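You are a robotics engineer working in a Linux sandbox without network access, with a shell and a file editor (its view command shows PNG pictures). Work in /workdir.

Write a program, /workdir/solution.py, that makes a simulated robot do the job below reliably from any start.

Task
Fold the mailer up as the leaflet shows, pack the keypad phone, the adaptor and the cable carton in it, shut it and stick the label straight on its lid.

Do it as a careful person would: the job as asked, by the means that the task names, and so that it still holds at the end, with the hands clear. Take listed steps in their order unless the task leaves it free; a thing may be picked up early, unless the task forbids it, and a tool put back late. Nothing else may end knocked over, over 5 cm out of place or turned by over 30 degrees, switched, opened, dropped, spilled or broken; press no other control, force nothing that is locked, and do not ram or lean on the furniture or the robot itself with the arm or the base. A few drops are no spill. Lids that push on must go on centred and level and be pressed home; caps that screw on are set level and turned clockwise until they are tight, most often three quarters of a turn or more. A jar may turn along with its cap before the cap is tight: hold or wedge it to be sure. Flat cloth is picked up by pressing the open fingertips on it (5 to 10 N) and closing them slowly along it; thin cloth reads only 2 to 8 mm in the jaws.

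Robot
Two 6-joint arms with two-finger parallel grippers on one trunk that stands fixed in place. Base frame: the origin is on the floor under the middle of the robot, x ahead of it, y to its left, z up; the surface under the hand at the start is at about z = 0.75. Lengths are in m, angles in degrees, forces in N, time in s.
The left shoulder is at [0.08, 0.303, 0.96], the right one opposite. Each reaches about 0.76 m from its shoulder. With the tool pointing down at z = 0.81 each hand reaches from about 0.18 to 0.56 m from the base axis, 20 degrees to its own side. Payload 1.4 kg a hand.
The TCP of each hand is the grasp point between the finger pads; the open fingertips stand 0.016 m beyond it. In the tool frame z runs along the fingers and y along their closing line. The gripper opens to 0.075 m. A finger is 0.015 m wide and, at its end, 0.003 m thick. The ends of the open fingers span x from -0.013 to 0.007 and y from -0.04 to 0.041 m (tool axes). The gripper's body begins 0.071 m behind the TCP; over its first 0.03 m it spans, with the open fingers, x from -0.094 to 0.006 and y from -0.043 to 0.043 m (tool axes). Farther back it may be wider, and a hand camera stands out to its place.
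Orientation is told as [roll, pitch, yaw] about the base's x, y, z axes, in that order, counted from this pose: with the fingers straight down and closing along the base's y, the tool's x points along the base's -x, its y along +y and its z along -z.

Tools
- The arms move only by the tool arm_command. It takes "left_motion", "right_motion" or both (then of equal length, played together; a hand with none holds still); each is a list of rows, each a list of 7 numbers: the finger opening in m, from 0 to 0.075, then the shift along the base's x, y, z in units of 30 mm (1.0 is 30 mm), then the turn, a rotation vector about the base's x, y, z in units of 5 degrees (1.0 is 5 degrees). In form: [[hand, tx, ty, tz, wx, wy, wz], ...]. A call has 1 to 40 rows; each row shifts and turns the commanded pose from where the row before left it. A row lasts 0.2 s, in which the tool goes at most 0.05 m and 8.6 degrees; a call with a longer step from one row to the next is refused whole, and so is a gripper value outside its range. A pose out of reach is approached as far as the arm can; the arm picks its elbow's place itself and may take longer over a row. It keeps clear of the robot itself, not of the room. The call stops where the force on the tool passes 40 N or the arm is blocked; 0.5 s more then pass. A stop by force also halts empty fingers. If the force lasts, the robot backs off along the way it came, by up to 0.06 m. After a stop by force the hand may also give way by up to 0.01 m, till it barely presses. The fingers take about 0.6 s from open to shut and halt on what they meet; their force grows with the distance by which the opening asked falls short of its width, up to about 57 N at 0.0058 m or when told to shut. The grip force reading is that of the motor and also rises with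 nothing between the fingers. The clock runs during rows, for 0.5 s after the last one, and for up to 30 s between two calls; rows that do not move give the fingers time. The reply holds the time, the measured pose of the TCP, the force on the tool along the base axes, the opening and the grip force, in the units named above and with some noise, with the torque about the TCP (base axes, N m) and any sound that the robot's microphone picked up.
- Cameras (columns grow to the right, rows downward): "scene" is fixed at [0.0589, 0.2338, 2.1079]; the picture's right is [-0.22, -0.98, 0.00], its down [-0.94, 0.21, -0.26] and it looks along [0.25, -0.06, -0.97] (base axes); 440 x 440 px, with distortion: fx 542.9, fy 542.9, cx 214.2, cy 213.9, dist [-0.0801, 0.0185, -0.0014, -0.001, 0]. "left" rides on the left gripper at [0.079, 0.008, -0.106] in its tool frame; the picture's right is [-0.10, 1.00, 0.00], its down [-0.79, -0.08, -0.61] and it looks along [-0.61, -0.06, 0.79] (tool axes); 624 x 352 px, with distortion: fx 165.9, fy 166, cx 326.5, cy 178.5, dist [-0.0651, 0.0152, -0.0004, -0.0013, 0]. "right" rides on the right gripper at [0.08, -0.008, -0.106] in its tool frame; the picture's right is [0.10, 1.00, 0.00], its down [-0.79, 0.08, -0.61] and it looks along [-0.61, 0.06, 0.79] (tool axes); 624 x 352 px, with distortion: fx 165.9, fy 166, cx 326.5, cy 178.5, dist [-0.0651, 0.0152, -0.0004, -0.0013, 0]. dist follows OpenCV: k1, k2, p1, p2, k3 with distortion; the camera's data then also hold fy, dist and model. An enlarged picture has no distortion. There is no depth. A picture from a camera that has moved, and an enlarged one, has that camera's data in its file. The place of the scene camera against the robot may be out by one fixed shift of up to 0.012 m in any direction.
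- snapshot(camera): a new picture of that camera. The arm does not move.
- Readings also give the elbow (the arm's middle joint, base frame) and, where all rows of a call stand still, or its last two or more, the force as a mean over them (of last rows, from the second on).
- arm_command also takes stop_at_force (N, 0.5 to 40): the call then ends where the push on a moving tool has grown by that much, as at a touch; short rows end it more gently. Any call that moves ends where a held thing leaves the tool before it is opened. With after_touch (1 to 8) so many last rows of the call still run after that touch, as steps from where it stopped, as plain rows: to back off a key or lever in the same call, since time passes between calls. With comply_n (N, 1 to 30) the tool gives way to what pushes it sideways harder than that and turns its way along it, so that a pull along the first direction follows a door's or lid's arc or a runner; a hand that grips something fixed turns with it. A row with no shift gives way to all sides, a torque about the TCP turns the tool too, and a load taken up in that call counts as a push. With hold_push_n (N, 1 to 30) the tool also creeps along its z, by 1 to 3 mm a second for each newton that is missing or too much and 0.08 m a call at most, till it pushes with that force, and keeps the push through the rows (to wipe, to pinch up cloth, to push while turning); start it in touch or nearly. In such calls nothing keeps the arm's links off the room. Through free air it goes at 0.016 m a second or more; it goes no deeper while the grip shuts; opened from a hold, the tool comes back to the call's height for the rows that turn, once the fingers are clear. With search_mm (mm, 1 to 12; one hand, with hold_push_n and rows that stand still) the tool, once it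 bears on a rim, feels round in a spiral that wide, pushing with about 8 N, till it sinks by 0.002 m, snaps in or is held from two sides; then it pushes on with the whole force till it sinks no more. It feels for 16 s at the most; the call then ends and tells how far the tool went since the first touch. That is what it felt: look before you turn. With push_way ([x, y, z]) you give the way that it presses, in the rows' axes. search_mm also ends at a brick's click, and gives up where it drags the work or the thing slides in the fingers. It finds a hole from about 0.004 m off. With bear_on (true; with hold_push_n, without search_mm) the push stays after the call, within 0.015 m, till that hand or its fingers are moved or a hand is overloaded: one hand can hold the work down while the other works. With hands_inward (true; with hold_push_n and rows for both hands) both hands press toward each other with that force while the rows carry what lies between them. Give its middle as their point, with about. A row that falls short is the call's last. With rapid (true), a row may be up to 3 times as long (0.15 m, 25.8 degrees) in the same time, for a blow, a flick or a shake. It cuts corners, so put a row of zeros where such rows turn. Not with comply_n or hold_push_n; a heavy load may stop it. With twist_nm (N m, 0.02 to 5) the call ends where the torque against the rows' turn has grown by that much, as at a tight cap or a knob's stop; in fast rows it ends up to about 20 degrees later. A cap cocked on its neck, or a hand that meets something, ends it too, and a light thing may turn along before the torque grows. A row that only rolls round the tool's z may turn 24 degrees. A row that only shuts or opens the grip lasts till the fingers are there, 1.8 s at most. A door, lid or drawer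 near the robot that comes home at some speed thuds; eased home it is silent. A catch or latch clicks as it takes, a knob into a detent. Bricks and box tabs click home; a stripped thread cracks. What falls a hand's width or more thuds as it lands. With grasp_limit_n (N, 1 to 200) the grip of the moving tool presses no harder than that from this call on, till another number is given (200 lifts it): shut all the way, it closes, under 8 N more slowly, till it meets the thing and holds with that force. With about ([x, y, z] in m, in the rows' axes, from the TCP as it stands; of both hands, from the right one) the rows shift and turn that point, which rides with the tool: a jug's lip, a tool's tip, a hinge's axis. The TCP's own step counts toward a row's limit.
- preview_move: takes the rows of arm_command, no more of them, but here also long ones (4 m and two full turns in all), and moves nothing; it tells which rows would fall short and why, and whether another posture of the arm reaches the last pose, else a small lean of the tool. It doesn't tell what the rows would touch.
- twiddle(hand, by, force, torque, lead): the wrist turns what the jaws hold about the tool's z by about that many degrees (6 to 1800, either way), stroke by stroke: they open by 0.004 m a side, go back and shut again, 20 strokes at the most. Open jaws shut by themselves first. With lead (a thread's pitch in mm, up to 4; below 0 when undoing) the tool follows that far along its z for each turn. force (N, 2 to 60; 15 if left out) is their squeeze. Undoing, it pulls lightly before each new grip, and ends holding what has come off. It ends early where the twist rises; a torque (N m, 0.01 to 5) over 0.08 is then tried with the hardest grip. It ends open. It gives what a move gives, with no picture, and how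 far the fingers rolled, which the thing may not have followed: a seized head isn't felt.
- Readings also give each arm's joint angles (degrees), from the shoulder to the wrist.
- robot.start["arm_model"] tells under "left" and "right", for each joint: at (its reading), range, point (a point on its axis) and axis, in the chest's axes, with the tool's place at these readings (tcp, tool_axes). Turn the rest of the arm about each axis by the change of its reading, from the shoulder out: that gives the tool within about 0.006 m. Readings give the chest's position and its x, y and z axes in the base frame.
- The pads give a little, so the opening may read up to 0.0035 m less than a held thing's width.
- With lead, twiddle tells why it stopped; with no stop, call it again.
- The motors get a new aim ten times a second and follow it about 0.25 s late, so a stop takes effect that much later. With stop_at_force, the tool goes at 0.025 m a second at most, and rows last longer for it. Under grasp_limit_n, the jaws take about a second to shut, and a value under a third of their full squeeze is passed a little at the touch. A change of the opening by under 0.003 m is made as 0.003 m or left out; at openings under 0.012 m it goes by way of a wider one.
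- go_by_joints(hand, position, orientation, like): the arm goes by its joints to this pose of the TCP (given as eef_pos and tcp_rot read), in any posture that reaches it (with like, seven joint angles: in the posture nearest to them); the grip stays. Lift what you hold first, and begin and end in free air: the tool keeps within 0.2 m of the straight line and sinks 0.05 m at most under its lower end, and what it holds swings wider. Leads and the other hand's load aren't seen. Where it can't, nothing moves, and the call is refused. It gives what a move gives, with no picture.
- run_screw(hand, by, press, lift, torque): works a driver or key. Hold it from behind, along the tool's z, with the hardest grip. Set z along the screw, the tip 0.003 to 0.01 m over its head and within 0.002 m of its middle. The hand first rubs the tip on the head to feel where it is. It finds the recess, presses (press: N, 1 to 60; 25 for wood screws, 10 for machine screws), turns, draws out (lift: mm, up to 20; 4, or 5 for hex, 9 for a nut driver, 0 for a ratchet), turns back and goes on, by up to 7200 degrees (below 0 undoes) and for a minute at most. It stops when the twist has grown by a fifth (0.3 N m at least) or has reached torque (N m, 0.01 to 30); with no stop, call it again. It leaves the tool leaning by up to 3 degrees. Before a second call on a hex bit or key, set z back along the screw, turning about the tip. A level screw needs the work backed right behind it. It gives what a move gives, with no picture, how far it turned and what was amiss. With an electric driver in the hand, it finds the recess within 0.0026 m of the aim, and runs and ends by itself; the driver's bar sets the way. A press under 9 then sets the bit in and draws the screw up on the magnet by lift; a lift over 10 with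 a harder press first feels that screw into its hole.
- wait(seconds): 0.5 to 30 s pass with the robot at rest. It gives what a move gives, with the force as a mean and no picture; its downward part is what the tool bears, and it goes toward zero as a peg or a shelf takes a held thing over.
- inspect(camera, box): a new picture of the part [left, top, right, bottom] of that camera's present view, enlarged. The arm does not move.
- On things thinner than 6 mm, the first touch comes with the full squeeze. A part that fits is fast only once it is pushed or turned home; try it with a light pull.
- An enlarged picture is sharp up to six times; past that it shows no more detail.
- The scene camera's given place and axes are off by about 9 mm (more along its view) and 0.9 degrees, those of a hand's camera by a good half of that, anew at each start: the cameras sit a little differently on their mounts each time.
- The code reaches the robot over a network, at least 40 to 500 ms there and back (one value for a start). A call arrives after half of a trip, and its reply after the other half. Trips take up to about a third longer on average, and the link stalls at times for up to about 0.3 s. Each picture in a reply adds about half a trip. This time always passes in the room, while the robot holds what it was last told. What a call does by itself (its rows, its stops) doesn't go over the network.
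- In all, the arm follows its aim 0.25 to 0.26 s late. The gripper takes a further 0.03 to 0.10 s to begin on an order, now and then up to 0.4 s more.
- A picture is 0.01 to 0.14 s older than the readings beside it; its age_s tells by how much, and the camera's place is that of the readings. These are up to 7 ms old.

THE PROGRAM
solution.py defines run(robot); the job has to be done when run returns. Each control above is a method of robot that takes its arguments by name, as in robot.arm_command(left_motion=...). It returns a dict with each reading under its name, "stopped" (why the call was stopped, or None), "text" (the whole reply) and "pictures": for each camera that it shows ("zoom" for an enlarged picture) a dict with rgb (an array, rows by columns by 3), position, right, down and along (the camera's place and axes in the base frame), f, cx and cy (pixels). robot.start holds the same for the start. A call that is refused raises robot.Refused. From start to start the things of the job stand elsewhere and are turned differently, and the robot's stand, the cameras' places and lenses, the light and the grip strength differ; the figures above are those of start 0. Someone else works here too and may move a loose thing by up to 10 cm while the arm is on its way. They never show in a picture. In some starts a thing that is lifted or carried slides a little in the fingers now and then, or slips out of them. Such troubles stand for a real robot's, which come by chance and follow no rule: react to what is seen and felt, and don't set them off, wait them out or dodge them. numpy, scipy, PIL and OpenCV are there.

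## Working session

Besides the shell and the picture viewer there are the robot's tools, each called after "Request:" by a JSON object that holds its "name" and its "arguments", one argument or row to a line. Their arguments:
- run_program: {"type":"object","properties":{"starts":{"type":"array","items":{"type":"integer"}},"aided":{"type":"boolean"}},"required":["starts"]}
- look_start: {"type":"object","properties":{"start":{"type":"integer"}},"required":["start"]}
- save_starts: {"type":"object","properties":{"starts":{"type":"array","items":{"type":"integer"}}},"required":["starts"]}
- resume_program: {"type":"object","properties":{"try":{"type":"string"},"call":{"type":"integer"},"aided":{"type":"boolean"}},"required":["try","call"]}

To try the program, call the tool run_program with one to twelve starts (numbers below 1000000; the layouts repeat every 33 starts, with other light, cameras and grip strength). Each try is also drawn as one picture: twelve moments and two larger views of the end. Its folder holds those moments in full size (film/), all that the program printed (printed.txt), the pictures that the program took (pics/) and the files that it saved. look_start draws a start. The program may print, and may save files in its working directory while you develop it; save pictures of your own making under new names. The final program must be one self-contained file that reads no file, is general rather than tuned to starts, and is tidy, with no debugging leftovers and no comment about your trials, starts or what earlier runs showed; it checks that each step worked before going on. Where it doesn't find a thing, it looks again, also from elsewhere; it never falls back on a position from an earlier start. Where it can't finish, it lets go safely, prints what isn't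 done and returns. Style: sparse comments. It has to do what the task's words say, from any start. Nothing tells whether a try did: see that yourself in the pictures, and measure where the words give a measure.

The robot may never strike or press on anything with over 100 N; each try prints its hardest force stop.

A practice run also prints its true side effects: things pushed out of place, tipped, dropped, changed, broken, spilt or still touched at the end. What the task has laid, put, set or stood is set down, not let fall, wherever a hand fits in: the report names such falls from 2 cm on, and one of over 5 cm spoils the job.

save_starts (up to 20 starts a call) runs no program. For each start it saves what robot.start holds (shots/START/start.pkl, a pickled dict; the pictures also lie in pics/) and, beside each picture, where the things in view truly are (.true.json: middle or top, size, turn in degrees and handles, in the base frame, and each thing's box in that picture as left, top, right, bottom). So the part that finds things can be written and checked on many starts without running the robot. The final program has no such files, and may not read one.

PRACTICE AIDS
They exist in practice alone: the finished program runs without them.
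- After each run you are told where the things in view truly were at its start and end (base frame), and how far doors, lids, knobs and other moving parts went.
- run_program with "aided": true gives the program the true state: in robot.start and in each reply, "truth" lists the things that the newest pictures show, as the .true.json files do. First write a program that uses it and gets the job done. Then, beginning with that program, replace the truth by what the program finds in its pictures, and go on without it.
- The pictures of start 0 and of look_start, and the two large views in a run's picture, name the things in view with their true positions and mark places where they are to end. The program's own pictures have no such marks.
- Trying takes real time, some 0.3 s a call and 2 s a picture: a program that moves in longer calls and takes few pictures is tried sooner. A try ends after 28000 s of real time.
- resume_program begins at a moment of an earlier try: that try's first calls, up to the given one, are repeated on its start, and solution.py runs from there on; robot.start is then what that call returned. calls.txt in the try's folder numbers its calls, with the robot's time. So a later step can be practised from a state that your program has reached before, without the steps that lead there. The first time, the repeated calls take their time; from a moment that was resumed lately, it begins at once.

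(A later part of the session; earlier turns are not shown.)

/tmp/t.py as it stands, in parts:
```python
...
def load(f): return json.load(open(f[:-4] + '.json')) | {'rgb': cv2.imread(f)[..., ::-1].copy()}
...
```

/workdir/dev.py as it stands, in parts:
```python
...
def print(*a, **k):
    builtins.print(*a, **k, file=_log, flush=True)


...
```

```bash
cd /workdir && echo ---132 && cut -c1-200 runs/096_start132/log.txt | tail -32 && echo ---143 && awk '/#### pack_all/{f=1} f' runs/096_start143/log.txt | cut -c1-190 | head -70
```

```text
---132
   .find_label (0.519 -0.139 8) [13 11 75] 1 t0
   .search keypad phone plain 0.59 (0.326 0.446 96) [6 1 8] 1 t0
   .search keypad phone plain 0.51 (0.741 0.174 262) [-217 -451    8] 15 t0
   .search keypad phone cold 0.86 (0.592 0.316 24) [-189  232    8] 73 t0
   .search adaptor white 0.72 (0.424 0.430 62) [ -7 -14  11] 89 t0
   .search adaptor white 0.50 (0.736 0.193 264) [-191 -325   11] 67 t0
   .search adaptor cold 0.72 (0.424 0.430 62) [ -7 -14  11] 89 t0
   .search adaptor cold 0.59 (0.767 -0.142 182) [ 314 -570   11] -31 t0
29 views+5 L[-78 272 254] F[-3 -1 -3] w75 m[-1 -3 1] 0 
   ~park l[ 1  0 -1]
   .search adaptor cold 0.91 (0.421 0.427 -28) [16 -4 11] -1 t0
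   .search cable carton green 0.60 (0.451 0.575 174) [-166  245    9] 24 t0
   .search cable carton green 0.30 (0.494 -0.373 -28) [-238  652    9] 46 t0
   .search cable carton cold 0.67 (0.334 0.416 18) [ 211 -176    9] 0 t0
   .search cable carton cold 0.51 (0.751 0.204 26) [-96 169   9] -8 t0
36 views+5 L[-79 272 254] F[-3 -1 -2] w75 m[-1 -3 1] 0 
   ~park l[ 2 -1  1]
   .search cable carton cold 0.69 (0.324 0.421 -2) [270 -98   9] 20 t0
39 views+5 L[-133 187 253] F[-3 0 0] w75 m[-1 -3 1] 0 
   ~park l[ 1 -3 -1]
   .search cable carton cold 0.69 (0.325 0.424 -12) [281 -52   9] 30 t0
#### FAIL survey Traceback (most recent call last):
  File "solution.py", line 2665, in steps
    try: step()
         ~~~~^^
  File "solution.py", line 2217, in survey
    self.locate(thing)
    ~~~~~~~~~~~^^^^^^^
  File "solution.py", line 1848, in locate
    raise Trouble(f"the {thing.name} is not to be seen")
<run_path>.Trouble: the cable carton is not to be seen

---143
#### pack_all call 500 t=758 real 1778
500 #### m[6 -4 1] -0 llwg=4 lwt=83
== ckpt pack_all call 500
501 hold_fron+4 L[-53 46 132] F[-2 1 0] w26 m[6 -4 1] -0 bw=89 fw=89 lbe=90 lfe=90 liw=96 llwg=4 low=90 lwt=83 l=-2
502 follow+5 L[-53 44 79] F[-1 1 2] w26 m[6 -4 1] -0 bw=89 fw=89 lbe=90 lfe=90 liw=96 llwg=4 low=90 lwt=83 l=-2 rwt=85
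503 hold_fron+6 L[-55 45 46] F[0 0 2] w26 m[6 -4 1] -0 bw=89 fw=89 lbe=90 lfe=90 liw=96 llwg=4 low=90 lwt=83 l=-2 rfe=90
504 hold_fron+7 L[-55 44 46] F[-1 1 1] w2 g55 m[3 -4 1] 1 bw=89 fw=90 lbe=90 lfe=90 liw=96 llwg=4 low=90 lwt=83 rfe=90
505 hold_fron+8 L[-58 50 41] F[-1 0 19] w2 g54 m[3 -4 2] -0 bw=89 fw=90 lbe=90 lfe=90 liw=96 llwg=4 low=90 lwt=83 rfe=90
   .measure 0.20 (0.402 0.069 12) err [ 5 -5  2] -1 t0 {'back': 89.0, 'lid': -1.4} [89.3, -1.1, 89.7]
   .measure 0.20 (0.403 0.070 11) err [ 4 -5  2] -0 t0 {'back': 89.0, 'lid': -0.4} [89.3, -1.1, 89.8]
   track [402.  69.] 11.6 {} True
507 seen m[5 -5 2] -1 bw=89 fw=90 lbe=90 lfe=90 liw=96 llwg=4 low=90 lwt=83 rfe=90
   .carry True
508 fold_tuck+2 R[59 -129 219] F[0 0 0] w49 m[5 -5 2] -1 bw=89 fw=90 lbe=90 lfe=90 liw=96 llwg=4 low=90 lwt=83
509 follow+5 R[59 -95 196] F[5 -1 -1] w49 m[5 -5 2] -1 bw=89 fw=90 lbe=90 lfe=90 liw=96 llwg=4 low=90 lwt=83
510 follow+5 R[59 -94 198] F[2 0 -1] w49 m[5 -5 2] -1 bw=89 fw=90 lbe=90 lfe=90 liw=96 llwg=4 low=90 lwt=83
511 fold_tuck+4 R[58 -57 204] F[-5 0 -1] w22 m[5 -5 2] -1 bw=89 fw=90 lbe=90 lfe=90 liw=96 low=90 lwt=83
512 follow+5 R[43 -58 198] F[-1 0 -1] w23 g3 m[5 -5 2] -1 bw=90 fw=90 lbe=90 lfe=90 liw=96 low=90 lwt=83 l=2 tf=9
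513 follow+5 R[32 -59 192] F[-1 -1 2] w23 g8 m[5 -5 1] -1 bw=89 fw=90 lbe=90 lfe=90 liw=96 low=90 lwt=83 l=2 tf=34
514 follow+5 R[26 -61 180] F[-2 -1 2] w23 g5 m[5 -4 1] 0 bw=89 fw=90 lbe=90 lfe=90 liw=96 low=90 lwt=83 tf=64
515 follow+5 R[24 -63 166] F[1 -3 2] w23 g3 m[5 -4 1] 0 fw=90 lbe=90 lfe=90 liw=96 low=90 lwt=83 rwt=85 tf=87
516 follow+5 R[26 -65 154] F[3 -5 2] w22 g3 m[6 -4 1] 0 fw=90 lbe=90 lfe=90 liw=96 low=90 lwt=83 rwt=85 tf=106
517 follow+5 R[31 -66 145] F[1 -5 1] w22 g2 m[8 -3 1] 1 fw=90 lbe=90 lfe=90 liw=96 low=90 lwt=83 rwt=85 tf=121
  [518] STOP stopped in row 7 (right hand): the held thing left the tool; the commanded pose is now the measured one [-1.4, -0.6, 0.8] [-0.5, -0.8, -0.3]
519 recover+7 L[-56 50 37] F[0 1 24] w2 g55 m[9 -3 2] 0 fw=90 lbe=90 lfe=90 liw=96 low=90 lwt=83 rwt=85 tf=92
520 move+23 R[26 -55 180] F[0 0 0] w29 m[9 -3 2] 0 bw=90 fw=90 lbe=90 lfe=90 liw=96 low=90 lwt=83 tf=62
520 fold_tuck+7 R[26 -55 180] F[0 0 0] w29 m[9 -3 2] 0 bw=90 fw=90 lbe=90 lfe=90 liw=96 low=90 lwt=83 tf=62
521 fold_tuck+8 R[29 -139 201] F[-4 0 0] w29 m[9 -3 2] 0 bw=90 fw=90 lbe=90 lfe=90 liw=96 llwg=4 low=90 lwt=83
   ~park r[-1  0 -1]
   .measure 0.22 (0.406 0.071 13) err [ 4 -4  2] -1 t0 {'back': 89.0, 'lid': 0.6} [89.5, 0.6, 90.0]
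   .measure 0.22 (0.405 0.072 12) err [ 5 -5  2] 0 t0 {'back': 89.0, 'lid': -0.0} [89.5, 0.6, 90.0]
   track [406.  71.] 12.6 {} True
524 seen m[4 -4 2] -1 bw=90 fw=90 lbe=90 lfe=90 liw=96 llwg=4 low=90 lwt=83 rfe=90
   .carry True
525 fold_wing+2 R[76 -169 146] F[-4 1 0] w0 m[4 -4 2] -1 bw=90 fw=90 lbe=90 lfe=90 liw=96 llwg=4 low=90 lwt=83
526 fold_wing+3 R[87 -121 117] F[0 0 1] w0 m[4 -4 2] -1 bw=90 fw=90 lbe=90 lfe=90 liw=96 low=90 lwt=83 rbe=90 rwt=85
527 follow+5 R[36 -118 112] F[5 -2 0] w0 m[4 -5 3] -1 t2 fw=91 lbe=90 lfe=90 liw=96 low=90 lwt=83 rbe=90 rlwg=21 row=90 rwt=85
528 follow+5 R[20 -114 116] F[4 -2 -1] w0 m[3 -5 3] -1 t2 fw=91 lbe=90 lfe=90 liw=96 low=90 lwt=83 rbe=90 rlwg=43 row=90 rwt=85
529 follow+5 R[15 -106 118] F[-2 -1 1] w0 m[3 -5 3] -1 t1 fw=91 lbe=90 lfe=90 liw=96 low=90 lwt=83 riw=94 rlwg=59 row=90 rwt=85
530 follow+5 R[17 -89 114] F[3 -2 -1] w0 m[3 -5 2] -1 fw=90 lfe=90 liw=96 low=90 lwt=83 rbe=90 riw=94 rlwg=88 row=90 rwt=85
531 follow+5 R[23 -69 114] F[2 -2 0] w0 m[3 -5 2] -1 fw=90 lfe=90 liw=96 low=90 lwt=83 l=-2 riw=94 rlwg=119 row=90 rwt=85
532 follow+5 R[35 -57 116] F[1 0 -1] w0 m[3 -5 2] -1 fw=90 lfe=90 liw=96 low=90 lwt=83 l=-4 rbe=90 rlwg=144 rwt=85 tf=61
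533 follow+5 R[51 -50 122] F[-2 -1 2] w0 m[3 -5 2] -1 fw=90 lbe=90 lfe=90 liw=96 low=90 lwt=83 l=-6 rlwg=169 rwt=85 tf=61
534 follow+5 R[57 -52 118] F[-4 0 0] w0 m[3 -5 1] -1 fw=90 lbe=90 lfe=90 liw=96 low=90 lwt=83 l=-7 rlwg=172 rwt=85 tf=61
535 fold_wing+7 R[40 -145 116] F[-5 1 0] w0 m[3 -5 2] -1 fw=90 lbe=90 lfe=90 liw=96 low=90 lwt=83 rbe=90 rlwg=91 row=90 rwt=85
   ~park r[0 0 1]
537 release+2 L[-54 44 46] F[1 0 0] w2 g55 m[4 -6 2] -2 bw=89 fw=90 lbe=90 lfe=90 liw=96 llwg=4 low=90 lwt=83 rfe=90
538 release+3 L[-57 45 45] F[0 0 -1] w26 m[4 -6 1] -2 bw=89 fw=90 lbe=90 lfe=90 liw=96 llwg=4 low=90 lwt=83 rfe=90
539 let_go+3 L[-59 116 122] F[0 0 -1] w26 m[4 -6 1] -2 bw=89 fw=90 lbe=90 lfe=90 liw=96 llwg=4 low=90 lwt=83 tf=61
   ~park l[ 5 -1  6]
541 hold_fron+4 R[-52 -46 131] F[-1 -1 0] w26 m[4 -6 1] -2 bw=89 fw=90 rbe=90 rfe=90 riw=94 rlwg=91 row=90 rwt=85 tf=61
542 follow+5 R[-52 -45 77] F[0 0 1] w26 m[4 -6 1] -2 bw=89 fw=90 rbe=90 rfe=90 riw=94 rlwg=91 row=90 rwt=85 tf=61
543 hold_fron+6 R[-52 -45 45] F[0 0 1] w26 m[4 -6 1] -2 bw=89 fw=90 lfe=90 rbe=90 rfe=90 riw=94 rlwg=91 row=90 rwt=85
544 hold_fron+7 R[-53 -45 44] F[0 0 2] w2 g54 m[6 -4 1] -1 bw=89 fw=90 lfe=90 rbe=90 rfe=90 riw=95 rlwg=91 row=90 rwt=85
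545 hold_fron+8 R[-58 -48 39] F[0 -1 21] w2 g55 m[6 -4 2] -1 bw=89 fw=90 lfe=90 rbe=90 rfe=90 riw=95 rlwg=91 row=90 rwt=85
   .measure 0.30 (0.408 0.072 13) err [ 4 -5  2] -1 t0 {'back': 89.0, 'lid': -1.4} [89.4, -1.1, 89.9]
   track [408.  72.] 12.8 {} True
546 seen m[4 -5 2] -1 bw=89 fw=90 lfe=90 rbe=90 rfe=90 riw=95 rlwg=91 row=90 rwt=85
   .carry True
547 fold_wing+2 L[74 173 139] F[-1 1 0] w0 m[4 -5 2] -1 bw=89 fw=90 llwg=4 rbe=90 rfe=90 riw=95 rlwg=91 row=90 rwt=85
548 fold_wing+3 L[84 126 110] F[1 0 0] w0 m[4 -5 2] -1 fw=90 lbe=90 llwg=4 lwt=83 rbe=90 rfe=90 riw=95 rlwg=91 row=90 rwt=85
549 follow+5 L[32 122 111] F[4 1 -1] w0 m[3 -5 3] 0 t2 fw=91 lbe=90 llwg=27 low=90 lwt=83 rbe=90 rfe=90 riw=95 row=90 rwt=85
550 follow+5 L[20 116 115] F[4 1 -1] w0 m[3 -5 3] 0 t2 fw=91 lbe=90 llwg=45 low=90 lwt=83 rbe=90 rfe=90 riw=95 row=90 rwt=85
551 follow+5 L[19 106 117] F[1 1 -1] w0 m[3 -5 3] 0 t2 fw=91 lbe=90 llwg=57 low=90 lwt=83 rbe=90 rfe=90 riw=95 row=90 rwt=85
552 follow+5 L[16 88 119] F[2 2 -1] w0 m[3 -5 2] 0 fw=90 liw=96 llwg=89 low=90 lwt=83 rbe=90 rfe=90 riw=95 row=90 rwt=85
553 follow+5 L[23 68 118] F[1 2 -1] w0 m[3 -5 1] 0 fw=90 liw=96 llwg=119 low=90 lwt=83 l=-2 rfe=90 riw=95 row=90 rwt=85
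554 follow+5 L[33 55 115] F[-1 1 2] w0 m[3 -5 1] 0 fw=90 liw=96 llwg=143 lwt=83 l=-4 rfe=90 riw=95 row=90 rwt=85 tf=61
555 follow+5 L[49 49 118] F[-1 1 0] w0 m[3 -5 1] 0 fw=90 llwg=166 lwt=83 l=-5 rbe=90 rfe=90 riw=95 row=90 rwt=85 tf=61
556 follow+5 L[59 49 119] F[-4 -1 2] w0 m[3 -5 1] 0 fw=90 llwg=172 lwt=83 l=-7 rbe=90 rfe=90 riw=95 row=90 rwt=85 tf=61
557 fold_wing+7 L[38 148 111] F[-3 -2 0] w0 m[3 -5 1] 0 fw=90 lbe=90 llwg=89 lwt=83 rbe=90 rfe=90 riw=95 rlwg=91 row=90 rwt=85
```

```bash
cd /workdir && awk '/#### pack_all/{f=1} f' runs/096_start143/log.txt | grep -E 'see_folds|measure|####|Trouble' | cut -c1-190; ls runs/096_start132/pics | head -50; cat src/b_see.py | sed -n 1,70p
```

```text
#### pack_all call 500 t=758 real 1778
500 #### m[6 -4 1] -0 llwg=4 lwt=83
   .measure 0.20 (0.402 0.069 12) err [ 5 -5  2] -1 t0 {'back': 89.0, 'lid': -1.4} [89.3, -1.1, 89.7]
   .measure 0.20 (0.403 0.070 11) err [ 4 -5  2] -0 t0 {'back': 89.0, 'lid': -0.4} [89.3, -1.1, 89.8]
  [518] STOP stopped in row 7 (right hand): the held thing left the tool; the commanded pose is now the measured one [-1.4, -0.6, 0.8] [-0.5, -0.8, -0.3]
   .measure 0.22 (0.406 0.071 13) err [ 4 -4  2] -1 t0 {'back': 89.0, 'lid': 0.6} [89.5, 0.6, 90.0]
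   .measure 0.22 (0.405 0.072 12) err [ 5 -5  2] 0 t0 {'back': 89.0, 'lid': -0.0} [89.5, 0.6, 90.0]
   .measure 0.30 (0.408 0.072 13) err [ 4 -5  2] -1 t0 {'back': 89.0, 'lid': -1.4} [89.4, -1.1, 89.9]
   .measure 0.21 (0.407 0.072 13) err [ 4 -5  1] -0 t0 {'back': 89.0, 'lid': -2.0} [89.3, -1.3, 89.9]
   .measure 0.22 (0.406 0.072 13) err [ 4 -5  1] -0 t0 {'back': 89.0, 'lid': -2.0} [89.3, -1.3, 89.9]
   .see_folds tuck 65/61 right wing 45/91 left wing 90/89
   .measure 0.17 (0.399 0.070 11) err [ 3 -4  2] -2 t0 {'back': 89.0, 'lid': -1.4} [89.4, -0.9, 90.6]
   .measure 0.17 (0.399 0.069 11) err [ 4 -4  2] -2 t0 {'back': 89.0, 'lid': -1.4} [89.4, -0.9, 90.6]
   .measure 0.21 (0.400 0.070 10) err [ 3 -4  1] -1 t0 {'back': 89.0, 'lid': -1.4} [89.3, -1.4, 90.6]
   .measure 0.20 (0.400 0.070 10) err [ 3 -5  1] -1 t0 {'back': 89.0, 'lid': -1.4} [89.3, -1.4, 90.6]
   .see_folds tuck 65/61 right wing 40/97 left wing 90/89
   .measure 0.18 (0.396 0.068 10) err [ 5 -4  2] -1 t0 {'back': 89.0, 'lid': -1.4} [89.4, -1.0, 90.2]
   .measure 0.17 (0.395 0.068 11) err [ 5 -4  2] -2 t0 {'back': 89.0, 'lid': -1.4} [89.4, -1.0, 90.2]
   .measure 0.19 (0.397 0.068 9) err [ 4 -4  1] -0 t0 {'back': 89.0, 'lid': -1.4} [89.3, -1.0, 90.1]
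   .measure 0.20 (0.397 0.069 9) err [ 4 -5  1] -0 t0 {'back': 89.0, 'lid': -1.4} [89.3, -1.0, 90.1]
   .see_folds tuck 65/61 right wing 40/99 left wing 90/89
#### FAIL fold_flaps Traceback (most recent call last):
    raise Trouble("the flaps of the lid do not stay folded")
<run_path>.Trouble: the flaps of the lid do not stay folded
000_left.json
000_left.png
000_right.json
000_right.png
000_scene.json
000_scene.png
002_zoom.json
002_zoom.png
003_zoom.json
003_zoom.png
006_left.json
006_left.png
008_left.json
008_left.png
013_right.json
013_right.png
016_right.json
016_right.png
020_zoom.json
020_zoom.png
021_zoom.json
021_zoom.png
022_zoom.json
022_zoom.png
024_right.json
024_right.png
026_zoom.json
026_zoom.png
028_zoom.json
028_zoom.png
029_zoom.json
029_zoom.png
030_zoom.json
030_zoom.png
031_zoom.json
031_zoom.png
032_zoom.json
032_zoom.png
033_zoom.json
033_zoom.png
035_left.json
035_left.png
038_zoom.json
038_zoom.png
039_zoom.json
039_zoom.png
040_zoom.json
040_zoom.png
041_zoom.json
041_zoom.png


class View:
    """A picture and the camera that took it; less the camera's tone, white has no hue and the bench no light."""

    WOOD = vec(-0.26, 0.54, 0)

    def __init__(self, picture, tone=(0, 0, 0)):
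        self.rgb = np.asarray(picture["rgb"])
        self.o = vec(*picture["position"])
        axes = np.column_stack([picture[k] for k in ("right", "down", "along")])
        self.R = Rotation.from_matrix(axes).as_matrix()
        self.f = vec(picture["f"], picture.get("fy", picture["f"]))
        self.c = vec(picture["cx"], picture["cy"])
        self.dist = np.zeros(5) if picture.get("dist") is None else vec(*picture["dist"])
        self.size = vec(*self.rgb.shape[1::-1])
        self.log = np.log(cv2.GaussianBlur(self.rgb.astype(np.float32), (0, 0), 0.8) + 6)
        self.hue = cv2.GaussianBlur(self.log[..., [1, 0]] - self.log[..., [0, 2]], (0, 0), 1.0) - np.float32(tone[:2])
        self.log -= np.float32(tone[2])

    def tone(self):
        """The camera's tone, from the bench: the warmest of the common colours before the robot."""
        grid = np.dstack([*np.mgrid[0.3:0.7:0.005, -0.4:0.4:0.005], np.full((80, 160), BENCH)])
        px = self.project(grid)
        use = self.shows(px) & ((grid - self.o) @ self.R[:, 2] > 0.05)
        colours = np.dstack([self.sample(self.hue, px), self.sample(self.log, px)[..., 1]])[use]
        colours = colours[(colours[:, 1] - colours[:, 0] > 0.35) & (colours[:, 2] > 3.5)]
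        pale = colours[:, 0] - 0.4 * colours[:, 1]
        return np.median(colours[abs(pale - np.percentile(pale, 15)) < 0.05], 0) - self.WOOD

    def moved(self, x, pivot):
        view, turn = copy.copy(self), expm(x[3:])
        view.o, view.R = pivot + turn @ (self.o - pivot) + x[:3], turn @ self.R
        return view

    def project(self, P):
        Q = (P - self.o) @ self.R
        n = np.clip(Q[..., :2] / np.maximum(Q[..., 2:], 1e-3), -4, 4)
        x, y = n[..., 0], n[..., 1]
        k1, k2, p1, p2, _ = self.dist
        r = x * x + y * y
        s = 1 + k1 * r + k2 * r * r
        return np.stack([x * s + 2 * p1 * x * y + p2 * (r + 2 * x * x),
                         y * s + p1 * (r + 2 * y * y) + 2 * p2 * x * y], -1) * self.f + self.c

    def rays(self, px):
        n = ((np.asarray(px, float) - self.c) / self.f).reshape(-1, 1, 2)
        n = cv2.undistortPoints(n, np.eye(3), self.dist)[:, 0]
        return np.c_[n, np.ones(len(n))] @ self.R.T

    def lift(self, px, z):
        d = self.rays(px)
        return self.o + d * (z - self.o[2]) / d[:, 2:]

    def shows(self, px, margin=0):
        return ((px > margin) & (px < self.size - 1 - margin)).all(-1)

    def sample(self, image, px):
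        px = px.astype(np.float32)
        return cv2.remap(image, px[..., 0], px[..., 1], cv2.INTER_LINEAR, borderMode=cv2.BORDER_REPLICATE)


def mirrored(half):
    return half + [(u, -v) for u, v in half[::-1]]


def blank_panels():
    """Each panel's parent, the way it reaches out from its crease, and its outline in mm."""
    panels = {
        "floor": (None, (0, 0), mirrored([(-54, 95.7), (54, 95.7)])),
```

```bash
cd /workdir && sed -n 175,340p src/b_see.py; cat tools/meas.py
```

```text
    R, t = (np.array(a)[RIM_PANEL] for a in zip(*mailer.placements().values()))
    P, way, normal = np.einsum("nij,nj->ni", R, RIM) + t, np.einsum("nij,nj->ni", R, RIM_WAY), R[:, :, 2]
    facing = np.sign(((eye - P) * normal).sum(1))[:, None]
    return P + facing * normal * Mailer.CARD / 2, way, np.cross(normal, way)


def find_edges(view, mailer, reach):
    """Where, within reach pixels of the model's outline, the picture turns from card to bench."""
    P, way, out = rim(mailer, view.o)
    px = view.project(P)
    along = view.project(P + 1e-3 * way) - px
    normal = along[:, ::-1] * (-1, 1) / (np.linalg.norm(along, axis=1)[:, None] + 1e-9)
    normal *= np.sign((normal * (view.project(P + 1e-3 * out) - px)).sum(1))[:, None]
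    ray = P - view.o
    use = view.shows(px, 8) & (ray @ view.R[:, 2] > 0.4 * np.linalg.norm(ray, axis=1))
    beyond = px[:, None] + normal[:, None] * vec(2.5, 4, 6)[:, None]
    use &= ~view.sample(mailer.silhouette(view), beyond).any(1)
    s = np.arange(-reach - 4, reach + 4.1, 0.5)
    line = px[:, None] + normal[:, None] * s[:, None]
    hue, light = view.sample(view.hue, line), view.sample(view.log, line)[..., 1]

    def drop(a, k):
        return a[:, 8 - k:len(s) - 8 - k] - a[:, 8 + k:len(s) - 8 + k]

    score = drop(hue[..., 0], 6) + 0.3 * drop(light, 4) if reach > 5 else drop(light, 2)
    score *= (hue[:, :-16, 1] > 0.25) & (hue[:, 16:, 1] > 0.36) & (drop(hue[..., 0], 8) > 0.05)
    j, i = np.clip(score.argmax(1), 1, score.shape[1] - 2), np.arange(len(P))
    a, b, c = score[i, j - 1], score[i, j], score[i, j + 1]
    offset = s[8 + j] + 0.5 * np.clip(0.5 * (a - c) / np.minimum(a - 2 * b + c, -1e-6), -1, 1)
    found = use & (b > 0.1)
    unhidden = use & (hue[:, len(s) // 2 - 8, 1] > 0.25) & (hue[:, len(s) // 2 + 8, 1] > 0.36)
    return found, (px + normal * offset[:, None])[found], normal[found], max(unhidden.sum(), 0.4 * use.sum())


def fit_outline(vary, spread, reaches):
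    """Fits the unknowns of vary(x) -> (views, mailer) to the outline seen in the pictures.

    Gives them, their covariance and the share of the unhidden outline that was found where it should be.
    """
    x = np.zeros(len(spread))
    for reach in reaches:
        views, mailer = vary(x)
        edges = [find_edges(view, mailer, reach) for view in views]

        def misses(x):
            views, mailer = vary(x)
            return np.concatenate([((view.project(rim(mailer, view.o)[0][found]) - px) * normal).sum(1)
                                   for view, (found, px, normal, _) in zip(views, edges)])

        miss, scale = misses(x), max(0.5, reach / 5)
        J = np.column_stack([(misses(x + d) - miss) / 1e-5 for d in 1e-5 * np.eye(len(x))])
        step = np.zeros(len(x))
        for _ in range(12):
            weight = 1 / (scale ** 2 + (miss + J @ step) ** 2)
            information = (J.T * weight) @ J / 4 + np.diag(spread ** -2.0)
            step = -np.linalg.solve(information, (J.T * weight) @ miss / 4 + x / spread ** 2)
        x = x + step
    share = (abs(miss + J @ step) < 1).sum() / max(1, sum(e[3] for e in edges))
    return x, np.linalg.inv(information), share


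def card_colour(hue):
    """One for card, minus one for the bench, and nought for what may hide either."""
    return np.interp(hue[..., 0] - 0.4 * hue[..., 1], (-0.45, -0.35, -0.27, -0.2), (-1, 1, 1, 0)).astype(np.float32)


def climb(view, mailer, names, scored, turn, swing, count):
    """Varies the heading and these folds in turn; scored gives a trial's score and its best shift in the picture."""
    for scale in (1, 0.3):
        for name in (*names, None, *names[:1]):
            folds, (x, y, yaw) = mailer.folds, mailer.frame.place
            trials = [Mailer(Frame(x, y, yaw + turn * s), folds) if name is None else
                      Mailer(mailer.frame, folds | {name: folds[name] + swing * s}) for s in scale * np.linspace(-1, 1, count)]
            (_, shift), best = max(((scored(trial), trial) for trial in trials), key=lambda found: found[0][0])
            o = view.lift(view.project(best.frame.o) + shift, BENCH)[0]
            mailer = Mailer(Frame(*o[:2], best.frame.yaw), best.folds)
    return mailer


def peak(score):
    """The highest score, and how far from the middle it lies."""
    return score.max(), vec(*np.unravel_index(score.argmax(), score.shape)[::-1]) - (len(score) - 1) / 2


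def detail(image):
    return image - cv2.GaussianBlur(image, (0, 0), 3)


class Relief:
    """The fine changes of hue and light in a picture, to be matched against the faces of the folded mailer."""

    def __init__(self, view, edge):
        self.view, light = view, view.log[..., 1]
        self.card = np.maximum(card_colour(view.hue), -ramp(light, -0.75, -0.35))
        beyond = view.project(corners_of(edge - 0.3, edge, -0.6, 0.6) + BENCH * UP)
        cv2.fillPoly(self.card, [beyond.astype(np.int32)], 0)
        self.warm = cv2.erode(ramp(view.hue[..., 1] - view.hue[..., 0], 0.26, 0.44), np.ones((7, 7), np.uint8))[..., None]
        changes = detail(np.dstack([(view.hue[..., 0] - 0.4 * view.hue[..., 1]) / 0.04, view.log[..., 1] / 0.15]))
        grain = ramp(cv2.GaussianBlur(abs(light - cv2.GaussianBlur(light, (0, 0), 1.2)), (0, 0), 1), 0, 0.08)
        self.seen = detail(np.dstack([cv2.GaussianBlur(np.clip(changes, -1, 1) * self.warm, (0, 0), 1), 2 * grain]))

    def pixels(self, mailer, span):
        return int(span * self.view.f[0] / ((mailer.frame.o - self.view.o) @ self.view.R[:, 2]))

    def guesses(self, mailer, names, span):
        """The mailer where it was, and where its colour and its relief put it within this span."""
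        return mailer, self.cover(mailer, names, span), self.match(mailer, (), self.pixels(mailer, span), 6 + 100 * span)[0]

    def cover(self, mailer, names, span):
        """Searches for the silhouette that covers most card and least bench."""
        def halved(image):
            return cv2.resize(image.astype(np.float32), None, fx=0.5, fy=0.5, interpolation=cv2.INTER_AREA)

        def scored(trial):
            score, shift = peak(cv2.matchTemplate(card, halved(trial.silhouette(view)), cv2.TM_CCORR) - strayed)
            return score - 0.6 * sum(abs(trial.folds[name] - mailer.folds[name]) for name in names), 2 * shift

        view, n = self.view, self.pixels(mailer, span) // 2
        card = np.pad(halved(self.card), n)
        strayed = 40 * (np.mgrid[-n:n + 1, -n:n + 1] ** 2).sum(0) / n ** 2
        return climb(view, mailer, names, scored, 400 * span, 24 + 400 * span, 13)

    def match(self, mailer, names, n=6, turn=3):
        """The mailer fitted to within n pixels, and the share of the expected relief that is seen."""
        def scored(trial):
            shape = trial.shaded(self.view)[n:-n, n:-n]
            x, y, w, h = np.maximum(cv2.boundingRect(shape[..., 0].astype(np.uint8)), (0, 0, 1, 1))
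            score = cv2.matchTemplate(self.seen[y:y + h + 2 * n, x:x + w + 2 * n], shape[y:y + h, x:x + w], cv2.TM_CCORR)
            score, shift = peak(cv2.resize(score, None, fx=5, fy=5, interpolation=cv2.INTER_CUBIC))
            return score / (1 + sum(((trial.folds[name] - mailer.folds[name]) / 15) ** 2 for name in names)), shift / 5

        best = climb(self.view, mailer, names, scored, turn, 6, 7)
        shape = best.shaded(self.view)[..., :2]
        expected = (abs(detail(cv2.GaussianBlur(shape, (0, 0), 1))) * self.warm).sum()
        return best, (shape * self.seen[..., :2]).sum() / max(expected, 100)

    def fold(self, mailer, name, angles):
        """The one of these angles at which this panel fits the picture best."""
        weights = self.seen + self.card[..., None] * (0.1, 0, 0)
        return max(angles, key=lambda a: (Mailer(mailer.frame, mailer.folds | {name: a}).shaded(self.view) * weights).sum())


def search_blank(view, near=None, cell=0.004):
    """Matches the flat blank, at every place and heading or near a frame, against the card's colour."""
    n = int(0.31 / cell)
    middle, span = (vec(0.45, 0), 0.28) if near is None else (near.o, 0.05)
    steps = cell * np.arange(-n - int(span / cell), n + int(span / cell) + 1)
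    x, y = np.meshgrid(middle[0] + steps, middle[1] + steps, indexing="ij")
    P = np.dstack([x, y, np.full_like(x, BENCH)])
    px, ray = view.project(P), P - view.o
    hue = view.sample(view.hue, px)
    seen = view.shows(px) & (ray @ view.R[:, 2] > 0.4 * np.linalg.norm(ray, axis=2))
    card = seen * card_colour(hue)
    best = (-np.inf,)
    for yaw in range(-180, 180, 4) if near is None else near.yaw + np.arange(-8, 9, 2):
        shape = np.zeros((2 * n + 1, 2 * n + 1), np.uint8)
        for corners in Mailer(Frame(0, 0, yaw)).polygons().values():
            cv2.fillPoly(shape, [np.round((corners[:, 1::-1] / cell + n) * 8).astype(np.int32)], 1, shift=3)
        pattern = 2.0 * shape - cv2.dilate(shape, np.ones((11, 11), np.uint8))
        score = cv2.matchTemplate(card, pattern.astype(np.float32), cv2.TM_CCORR) / abs(pattern).sum()
        i, j = np.unravel_index(score.argmax(), score.shape)
        best = max(best, (score[i, j], x[i + n, 0], y[0, j + n], yaw))
    return best[0], Mailer(Frame(*best[1:]))
exec(open('/workdir/tools/env.py').read())
def load_meas(f):
    n,png,d,tone,place,folds,names,span,parts=pickle.load(open(f,'rb'))
    rgb=cv2.imdecode(png,1)[...,::-1].copy()
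    v=View(dict(rgb=rgb,position=d['o'],right=d['R'][:,0],down=d['R'][:,1],along=d['R'][:,2],f=d['f'][0],fy=d['f'][1],cx=d['c'][0],cy=d['c'][1],dist=d['dist']),tone)
    return v,Mailer(Frame(*place),folds),names,span,parts
def draw(v,m,k=2,col=(0,255,255),crop=None):
    im=cv2.resize(v.rgb[...,::-1],None,fx=k,fy=k,interpolation=cv2.INTER_CUBIC)
    if m is not None:
        for P in m.polygons().values(): cv2.polylines(im,[np.round(((v.project(P)+.5)*k-.5)*8).astype(np.int32)],True,col,1,cv2.LINE_AA,3)
    return im
def cut(im,v,c,r,k=2):
    x,y=(v.project(c)*k).astype(int); im=np.pad(im,((r,r),(r,r),(0,0))); return im[y:y+2*r,x:x+2*r]
def tile(ims,cols,name='a'):
    ims=list(ims)
    while len(ims)%cols: ims.append(ims[0]*0)
    cv2.imwrite(f'/workdir/view/{name}.png',np.vstack([np.hstack(ims[i:i+cols]) for i in range(0,len(ims),cols)]))
```

View /workdir/runs/096_start132/pics/028_zoom.png

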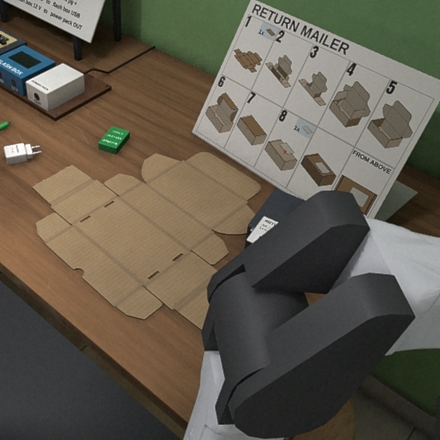

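```bash
cd /workdir && cat src/c_eyes.py; cat tools/t_percept.py; ls shots | tr '\n' ' '
```

```text
def about(view_pivot, pivot, axes):
    """The shifts and turns about one pivot that unit moves along and about these axes make at another."""
    return np.block([[axes, np.cross(axes.T, view_pivot - pivot).T], [np.zeros((3, 3)), axes]])


class Eyes:
    """The three cameras, with what has been learnt of their errors and those of the arms."""

    SCENE_SPREAD = vec(0.008, 0.008, 0.012, 0.015, 0.015, 0.015)
    FINGER_TIPS = np.array([(0.006, -0.039, TIP), (0.006, 0.039, TIP)])

    def __init__(self, rig):
        self.rig = rig
        self.scene_error = np.zeros(6)
        self.scene = View(rig.robot.start["pictures"]["scene"])
        self.tones = {camera: View(picture).tone() for camera, picture in rig.robot.start["pictures"].items()}

    def take(self, camera, box=None):
        """A picture as the robot gives it, with the state of the arm that carries the camera."""
        if box is None:
            picture = self.rig.robot.snapshot(camera=camera)["pictures"][camera]
        else:
            picture = self.rig.robot.inspect(camera=camera, box=[int(b) for b in box])["pictures"]["zoom"]
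        view, arm = View(picture, self.tones[camera]), self.rig.arm.get(camera)
        return camera, view, arm and arm.reading, arm and arm.error_terms(arm.q)

    def placed(self, shot):
        camera, view, tool, terms = shot
        if camera == "scene":
            return view.moved(self.scene_error, view.o)
        errors = self.rig.arm[camera].errors
        mount = np.r_[tool.R @ errors[-6:-3], tool.R @ errors[-3:]]
        return view.moved(mount, view.o).moved(terms @ errors[:-6], tool.p)

    def look(self, camera, box=None):
        return self.placed(self.take(camera, box))

    def scene_box(self, centre, radius):
        view = self.scene.moved(self.scene_error, self.scene.o)
        half = min(radius * view.f[0] / ((centre - view.o) @ view.R[:, 2]), view.size.min() / 2 - 1)
        middle = np.clip(view.project(centre), half, view.size - 1 - half)
        return [*(middle - half), *(middle + half)]

    def overview(self, centre, radius):
        return self.look("scene", self.scene_box(centre, radius))

    def finger_tips(self, shots):
        """The pixels of the two open fingertips: the peaks of what stays dark in all these pictures."""
        _, view, tool, _ = shots[0]
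        light, found = np.max([shot[1].rgb[..., 0] for shot in shots], 0).astype(float), []
        expected = view.project(tool.p + self.FINGER_TIPS @ tool.R.T)
        mm = np.linalg.norm(expected[0] - expected[1]) / 78
        for x, y in expected:
            left, top = int(x - 14 * mm), int(y - 14 * mm)
            patch = cv2.GaussianBlur(light[top:int(y + 22 * mm), left:int(x + 14 * mm)], (0, 0), 0.8)
            dark = patch < 0.55 * np.median(patch[:int(6 * mm)])
            count, labels, stats, _ = cv2.connectedComponentsWithStats(dark.astype(np.uint8))
            if count < 2:
                return None
            ys, xs = np.nonzero(labels == 1 + stats[1:, cv2.CC_STAT_AREA].argmax())
            found.append((left + xs[ys < ys.min() + mm].mean(), top + ys.min() - 0.5))
        shift = np.array(found) - expected
        return np.array(found) if (abs(shift[0] - shift[1]) < (7 * mm, 2.5 * mm)).all() else None

    def calibrate(self, shots, tips, mailer):
        """Fits the errors of arms and cameras, and the blank's place, to pictures of the flat blank."""
        n = len(Arm.MEAN)
        part = {"left": slice(0, n), "right": slice(n, 2 * n), "scene": slice(2 * n, 2 * n + 6)}
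        spread = np.r_[Arm.SPREAD, Arm.SPREAD, self.SCENE_SPREAD, 0.1, 0.1, 0.5]
        mean = np.r_[Arm.MEAN, Arm.MEAN, np.zeros(9)]
        sightings = [self.first_sight(shot, mailer) for shot in shots]
        for _ in range(3):
            now = np.r_[self.rig.arm["left"].errors, self.rig.arm["right"].errors, self.scene_error, 0, 0, 0]
            blocks = []
            for shot, (seen, pivot, covariance) in ((a, b) for a, b in zip(shots, sightings) if b):
                camera, view, tool, terms = shot
                placed, frame, A = self.placed(shot), mailer.frame, np.zeros((6, len(now)))
                turn = frame.R @ seen.R @ placed.R.T
                y = np.r_[frame.out(seen.o) - pivot - turn @ (placed.o - pivot), logm(turn)]
                A[:, -3:] = -about(pivot, frame.o, np.eye(3))[:, [0, 1, 5]]
                if camera == "scene":
                    A[:, part[camera]] = about(pivot, placed.o, np.eye(3))
                else:
                    A[:, part[camera]] = np.c_[terms, about(pivot, placed.o, tool.R)]
                root = np.linalg.inv(np.linalg.cholesky(covariance + np.diag([0.0008] * 3 + [0.003] * 3) ** 2))
                blocks.append((root @ A, root @ y))
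            for shot, px in tips:
                camera, view, tool, _ = shot
                errors, A = self.rig.arm[camera].errors[-6:], np.zeros((4, len(now)))

                def shown(e):
                    mounted = view.moved(np.r_[tool.R @ e[:3], tool.R @ e[3:]], view.o)
                    return mounted.project(tool.p + self.FINGER_TIPS @ tool.R.T).ravel() / (0.003 * view.f[0])

                A[:, part[camera].stop - 6:part[camera].stop] = np.transpose(
                    [(shown(errors + d) - shown(errors)) / 1e-5 for d in 1e-5 * np.eye(6)])
                blocks.append((A, px.ravel() / (0.003 * view.f[0]) - shown(errors)))
            weights = np.ones(len(blocks))
            for _ in range(4):
                step = np.linalg.lstsq(np.vstack([np.diag(1 / spread)] + [w * A for w, (A, _) in zip(weights, blocks)]),
                                       np.concatenate([(mean - now) / spread] + [w * y for w, (_, y) in zip(weights, blocks)]),
                                       rcond=None)[0]
                misfit = np.array([np.mean((A @ step - y) ** 2) for A, y in blocks])
                weights = 1 / np.sqrt(1 + misfit / 4)
            for hand in HANDS:
                self.rig.arm[hand].errors = (now + step)[part[hand]]
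            self.scene_error = (now + step)[part["scene"]]
            mailer = mailer.varied(step[-3:])
        return mailer, misfit

    def first_sight(self, shot, mailer):
        """The camera's pose in the blank's frame, as this picture alone gives it."""
        camera, _, tool, _ = shot
        view = self.placed(shot)
        pivot = mailer.frame.o if camera == "scene" else tool.p
        score, near = search_blank(view, mailer.frame)
        x, covariance, share = fit_outline(lambda x: ([view.moved(x, pivot)], near),
                                           vec(0.02, 0.02, 0.02, 0.1, 0.1, 0.1), (16, 12, 8, 5, 3, 3))
        if share < 0.3:
            return None
        seen = view.moved(x, pivot)
        seen.o, seen.R = near.frame.into(seen.o), near.frame.R.T @ seen.R
        return seen, pivot, covariance
exec(open('/workdir/tools/env.py').read())
import json,os
def truth(s):
    d=json.load(open(f'/workdir/shots/{s}/pics/000_scene.true.json')); d=d if isinstance(d,list) else next(v for v in d.values() if isinstance(v,list) and isinstance(v[0],dict))
    return {t['name']:t for t in d}
def scene(s):
    p=pickle.load(open(f'/workdir/shots/{s}/start.pkl','rb'))['pictures']['scene']; return View(p,View(p).tone())
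ALL=sorted(map(int,os.listdir('/workdir/shots')))
def pic(f): return json.load(open(f[:-4]+'.json'))|{'rgb':cv2.imread(f)[...,::-1].copy()}
def parked_views(pat='0[789]*'):
    seen=set()
    for d in sorted(glob.glob('/workdir/runs/'+pat)):
        s=int(d.split('start')[1]); fs=sorted(glob.glob(d+'/pics/*_scene.png'))
        if s in seen or len(fs)<2 or int(d.split('/')[-1][:3])<79 or int(os.path.basename(fs[1])[:3])>40: continue
        seen.add(s); yield s,View(pic(fs[1]),View(pic(fs[0])).tone()),truth(s%33)
0 1 10 11 12 13 14 15 16 17 18 19 2 20 200 201 202 203 204 205 206 207 208 209 21 210 211 212 213 214 215 216 217 218 219 22 220 221 222 223 224 225 226 227 228 229 23 230 231 232 233 234 235 236 237 238 239 24 25 26 27 28 29 3 30 31 32 4 5 6 7 8 9 
```

```bash
cd /workdir && python - <<'P'
import cv2,numpy as np
d='runs/096_start132/pics/'
ims=[cv2.resize(cv2.imread(d+f),(520,520)) for f in ('029_zoom.png','031_zoom.png','038_zoom.png')]
a=np.hstack(ims); b=cv2.imread(d+'035_left.png'); b=cv2.resize(b,None,fx=1560/624,fy=1560/624)[:600]
cv2.imwrite('view/a.png',np.vstack([a,b]))
P
head -12 runs/096_start132/log.txt | cut -c1-200
```

```text
   ~park l[-1 -1  0] r[0 0 1]
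   .find_blank (0.411 0.101 -4) [7 1 1] 0 t0
   ~park l[ 0 -1  0]
   ~park r[-1  0  1]
   .calibrate [0.  0.1 0.1 0.3 0.3] (0.419 0.104 -4) [-1 -3  1] 0 t0
   .find_blank (0.419 0.105 -4) [-1 -4  1] 0 t0
   .fit_label (0.614 -0.259 95) 0.0750 0.30
   .fit_label (0.235 -0.206 -40) 0.0750 0.14
19 views+5 R[-22 -486 252] F[-4 0 -2] w75 m[-1 -3 1] 0 
   ~park r[1 2 0]
   .fit_label (0.519 -0.139 8) 0.0750 0.84
   .find_label (0.519 -0.139 8) [13 11 75] 1 t0
```

View /workdir/view/a.png

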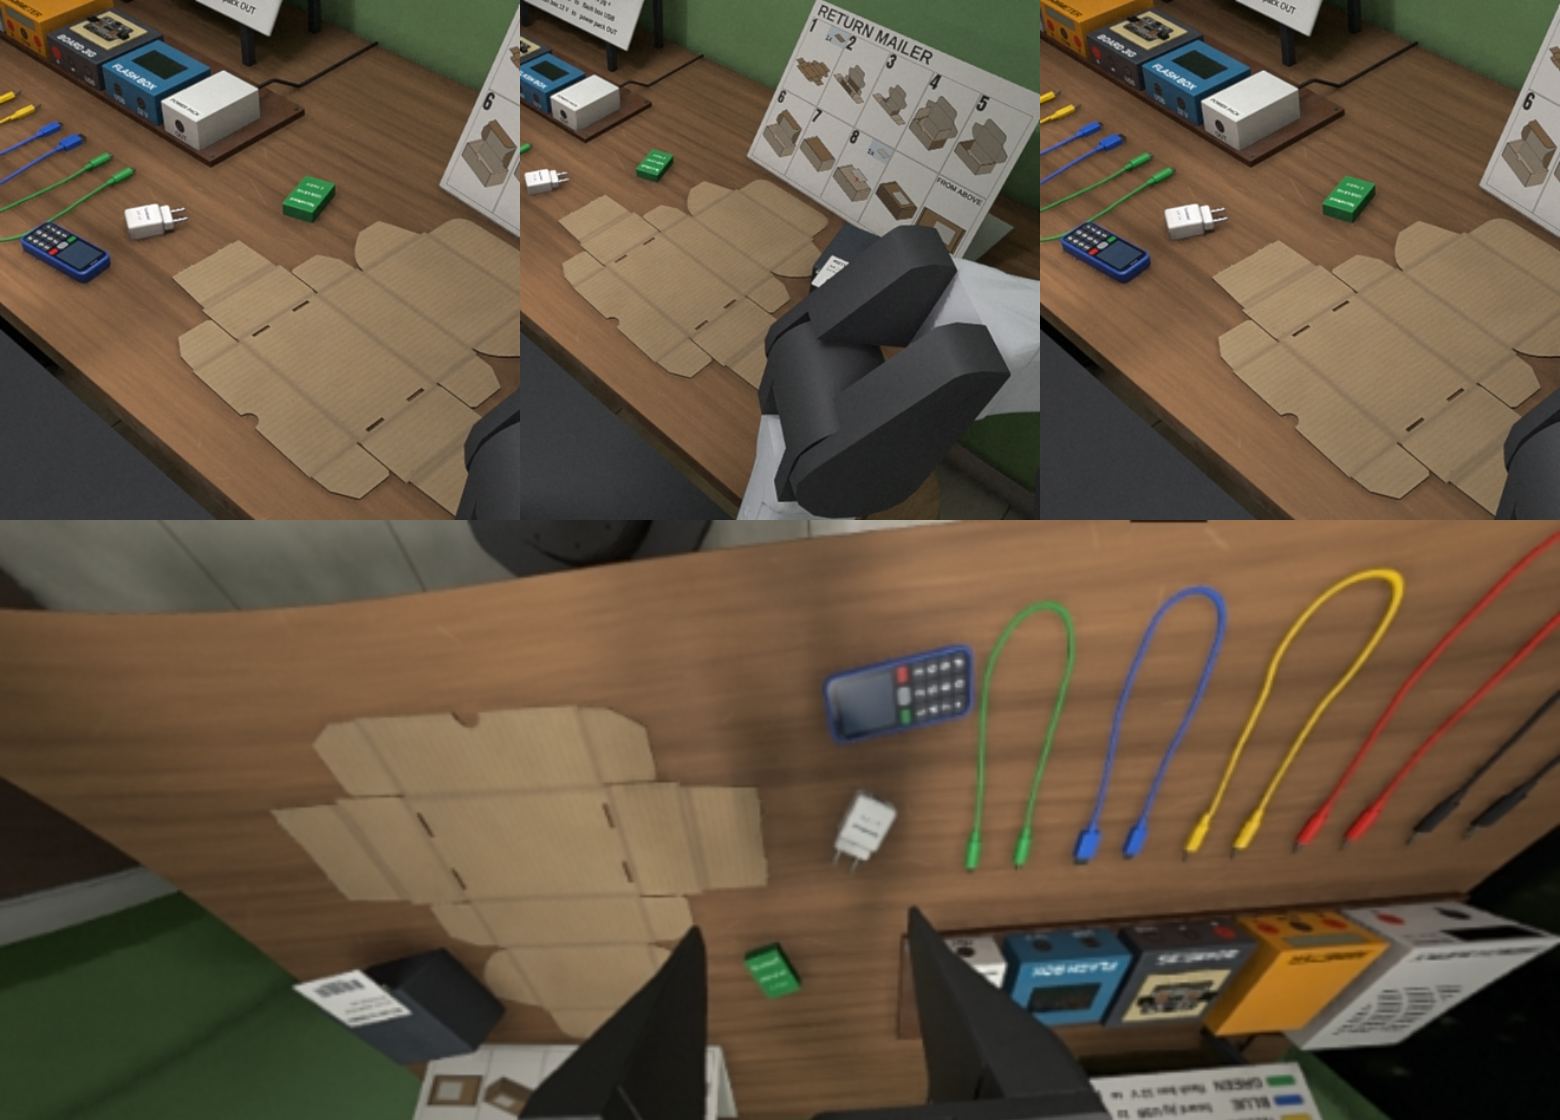

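```bash
cd /workdir && python - <<'P'
import json,glob,numpy as np,os
rows={}
for f in glob.glob('shots/*/pics/000_scene.json')+glob.glob('runs/09*/pics/000_scene.json'):
    s=int(f.split('/')[1].split('start')[-1]); j=json.load(open(f)); p=np.array(j['position']); d=np.array([.42,.05,.75])-p
    rows[s]=(np.degrees(np.arctan2(np.hypot(*d[:2]),-d[2])),np.degrees(np.arctan2(-d[1],-d[0])),np.linalg.norm(d),j['f'],p.round(2))
out=[]
for s,r in sorted(rows.items(),key=lambda x:-x[1][0]): out.append('%d:%.0f/%.0f/%.1f'%(s,r[0],r[1],r[2]))
print(len(out),' '.join(out))
P
```

```text
92 132:42/-138/1.1 209:37/-103/1.0 143:33/-114/1.4 151:26/-120/1.1 224:23/-169/1.1 225:22/-132/1.1 141:22/-134/1.4 146:21/-156/1.1 13:20/-147/1.4 235:20/145/1.0 211:20/-170/1.0 2:20/-102/1.1 128:19/-175/1.1 27:19/-158/1.4 122:19/138/1.4 229:19/139/1.4 124:19/-147/1.4 239:18/-145/1.0 206:18/-153/1.0 130:18/146/1.4 17:18/123/1.1 219:17/172/1.4 138:17/-152/1.0 126:17/-149/1.1 0:17/153/1.4 200:17/111/1.1 1:16/146/1.1 25:16/-152/1.0 228:16/-176/1.0 203:16/169/1.1 123:16/-174/1.0 29:15/177/1.1 6:15/-139/1.4 12:15/147/1.4 31:15/134/1.0 18:14/-115/1.1 10:14/-118/1.1 11:14/-131/1.1 216:14/-127/1.1 232:14/-139/1.1 21:14/-170/1.1 7:14/172/1.0 145:14/149/1.4 4:14/-173/1.4 30:14/-179/1.4 24:13/-160/1.0 237:13/169/1.1 117:13/-157/1.1 5:13/-159/1.1 202:13/152/1.0 129:13/-134/1.1 22:12/123/1.0 212:12/-162/1.1 9:12/-162/1.4 217:12/151/1.4 227:11/-179/1.1 8:11/-144/1.0 236:11/-174/1.0 210:11/151/1.4 207:11/-173/1.4 16:11/170/1.0 238:11/174/1.1 23:11/-165/1.1 19:11/167/1.4 160:11/-100/1.0 215:11/122/1.0 26:10/-167/1.1 223:10/176/1.1 32:10/122/1.1 14:10/167/1.0 115:10/165/1.1 213:10/-172/1.0 201:10/166/1.4 234:10/148/1.1 20:10/169/1.1 221:9/169/1.1 208:9/-148/1.1 222:9/-157/1.0 152:9/-162/1.1 231:8/-178/1.1 153:8/-140/1.0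 230:7/-153/1.0 218:7/115/1.1 233:7/-130/1.1 3:7/154/1.1 214:6/125/1.0 205:6/160/1.1 15:6/-151/1.0 220:6/-129/1.0 204:5/134/1.0 226:5/-111/1.0 28:5/-143/1.0
```

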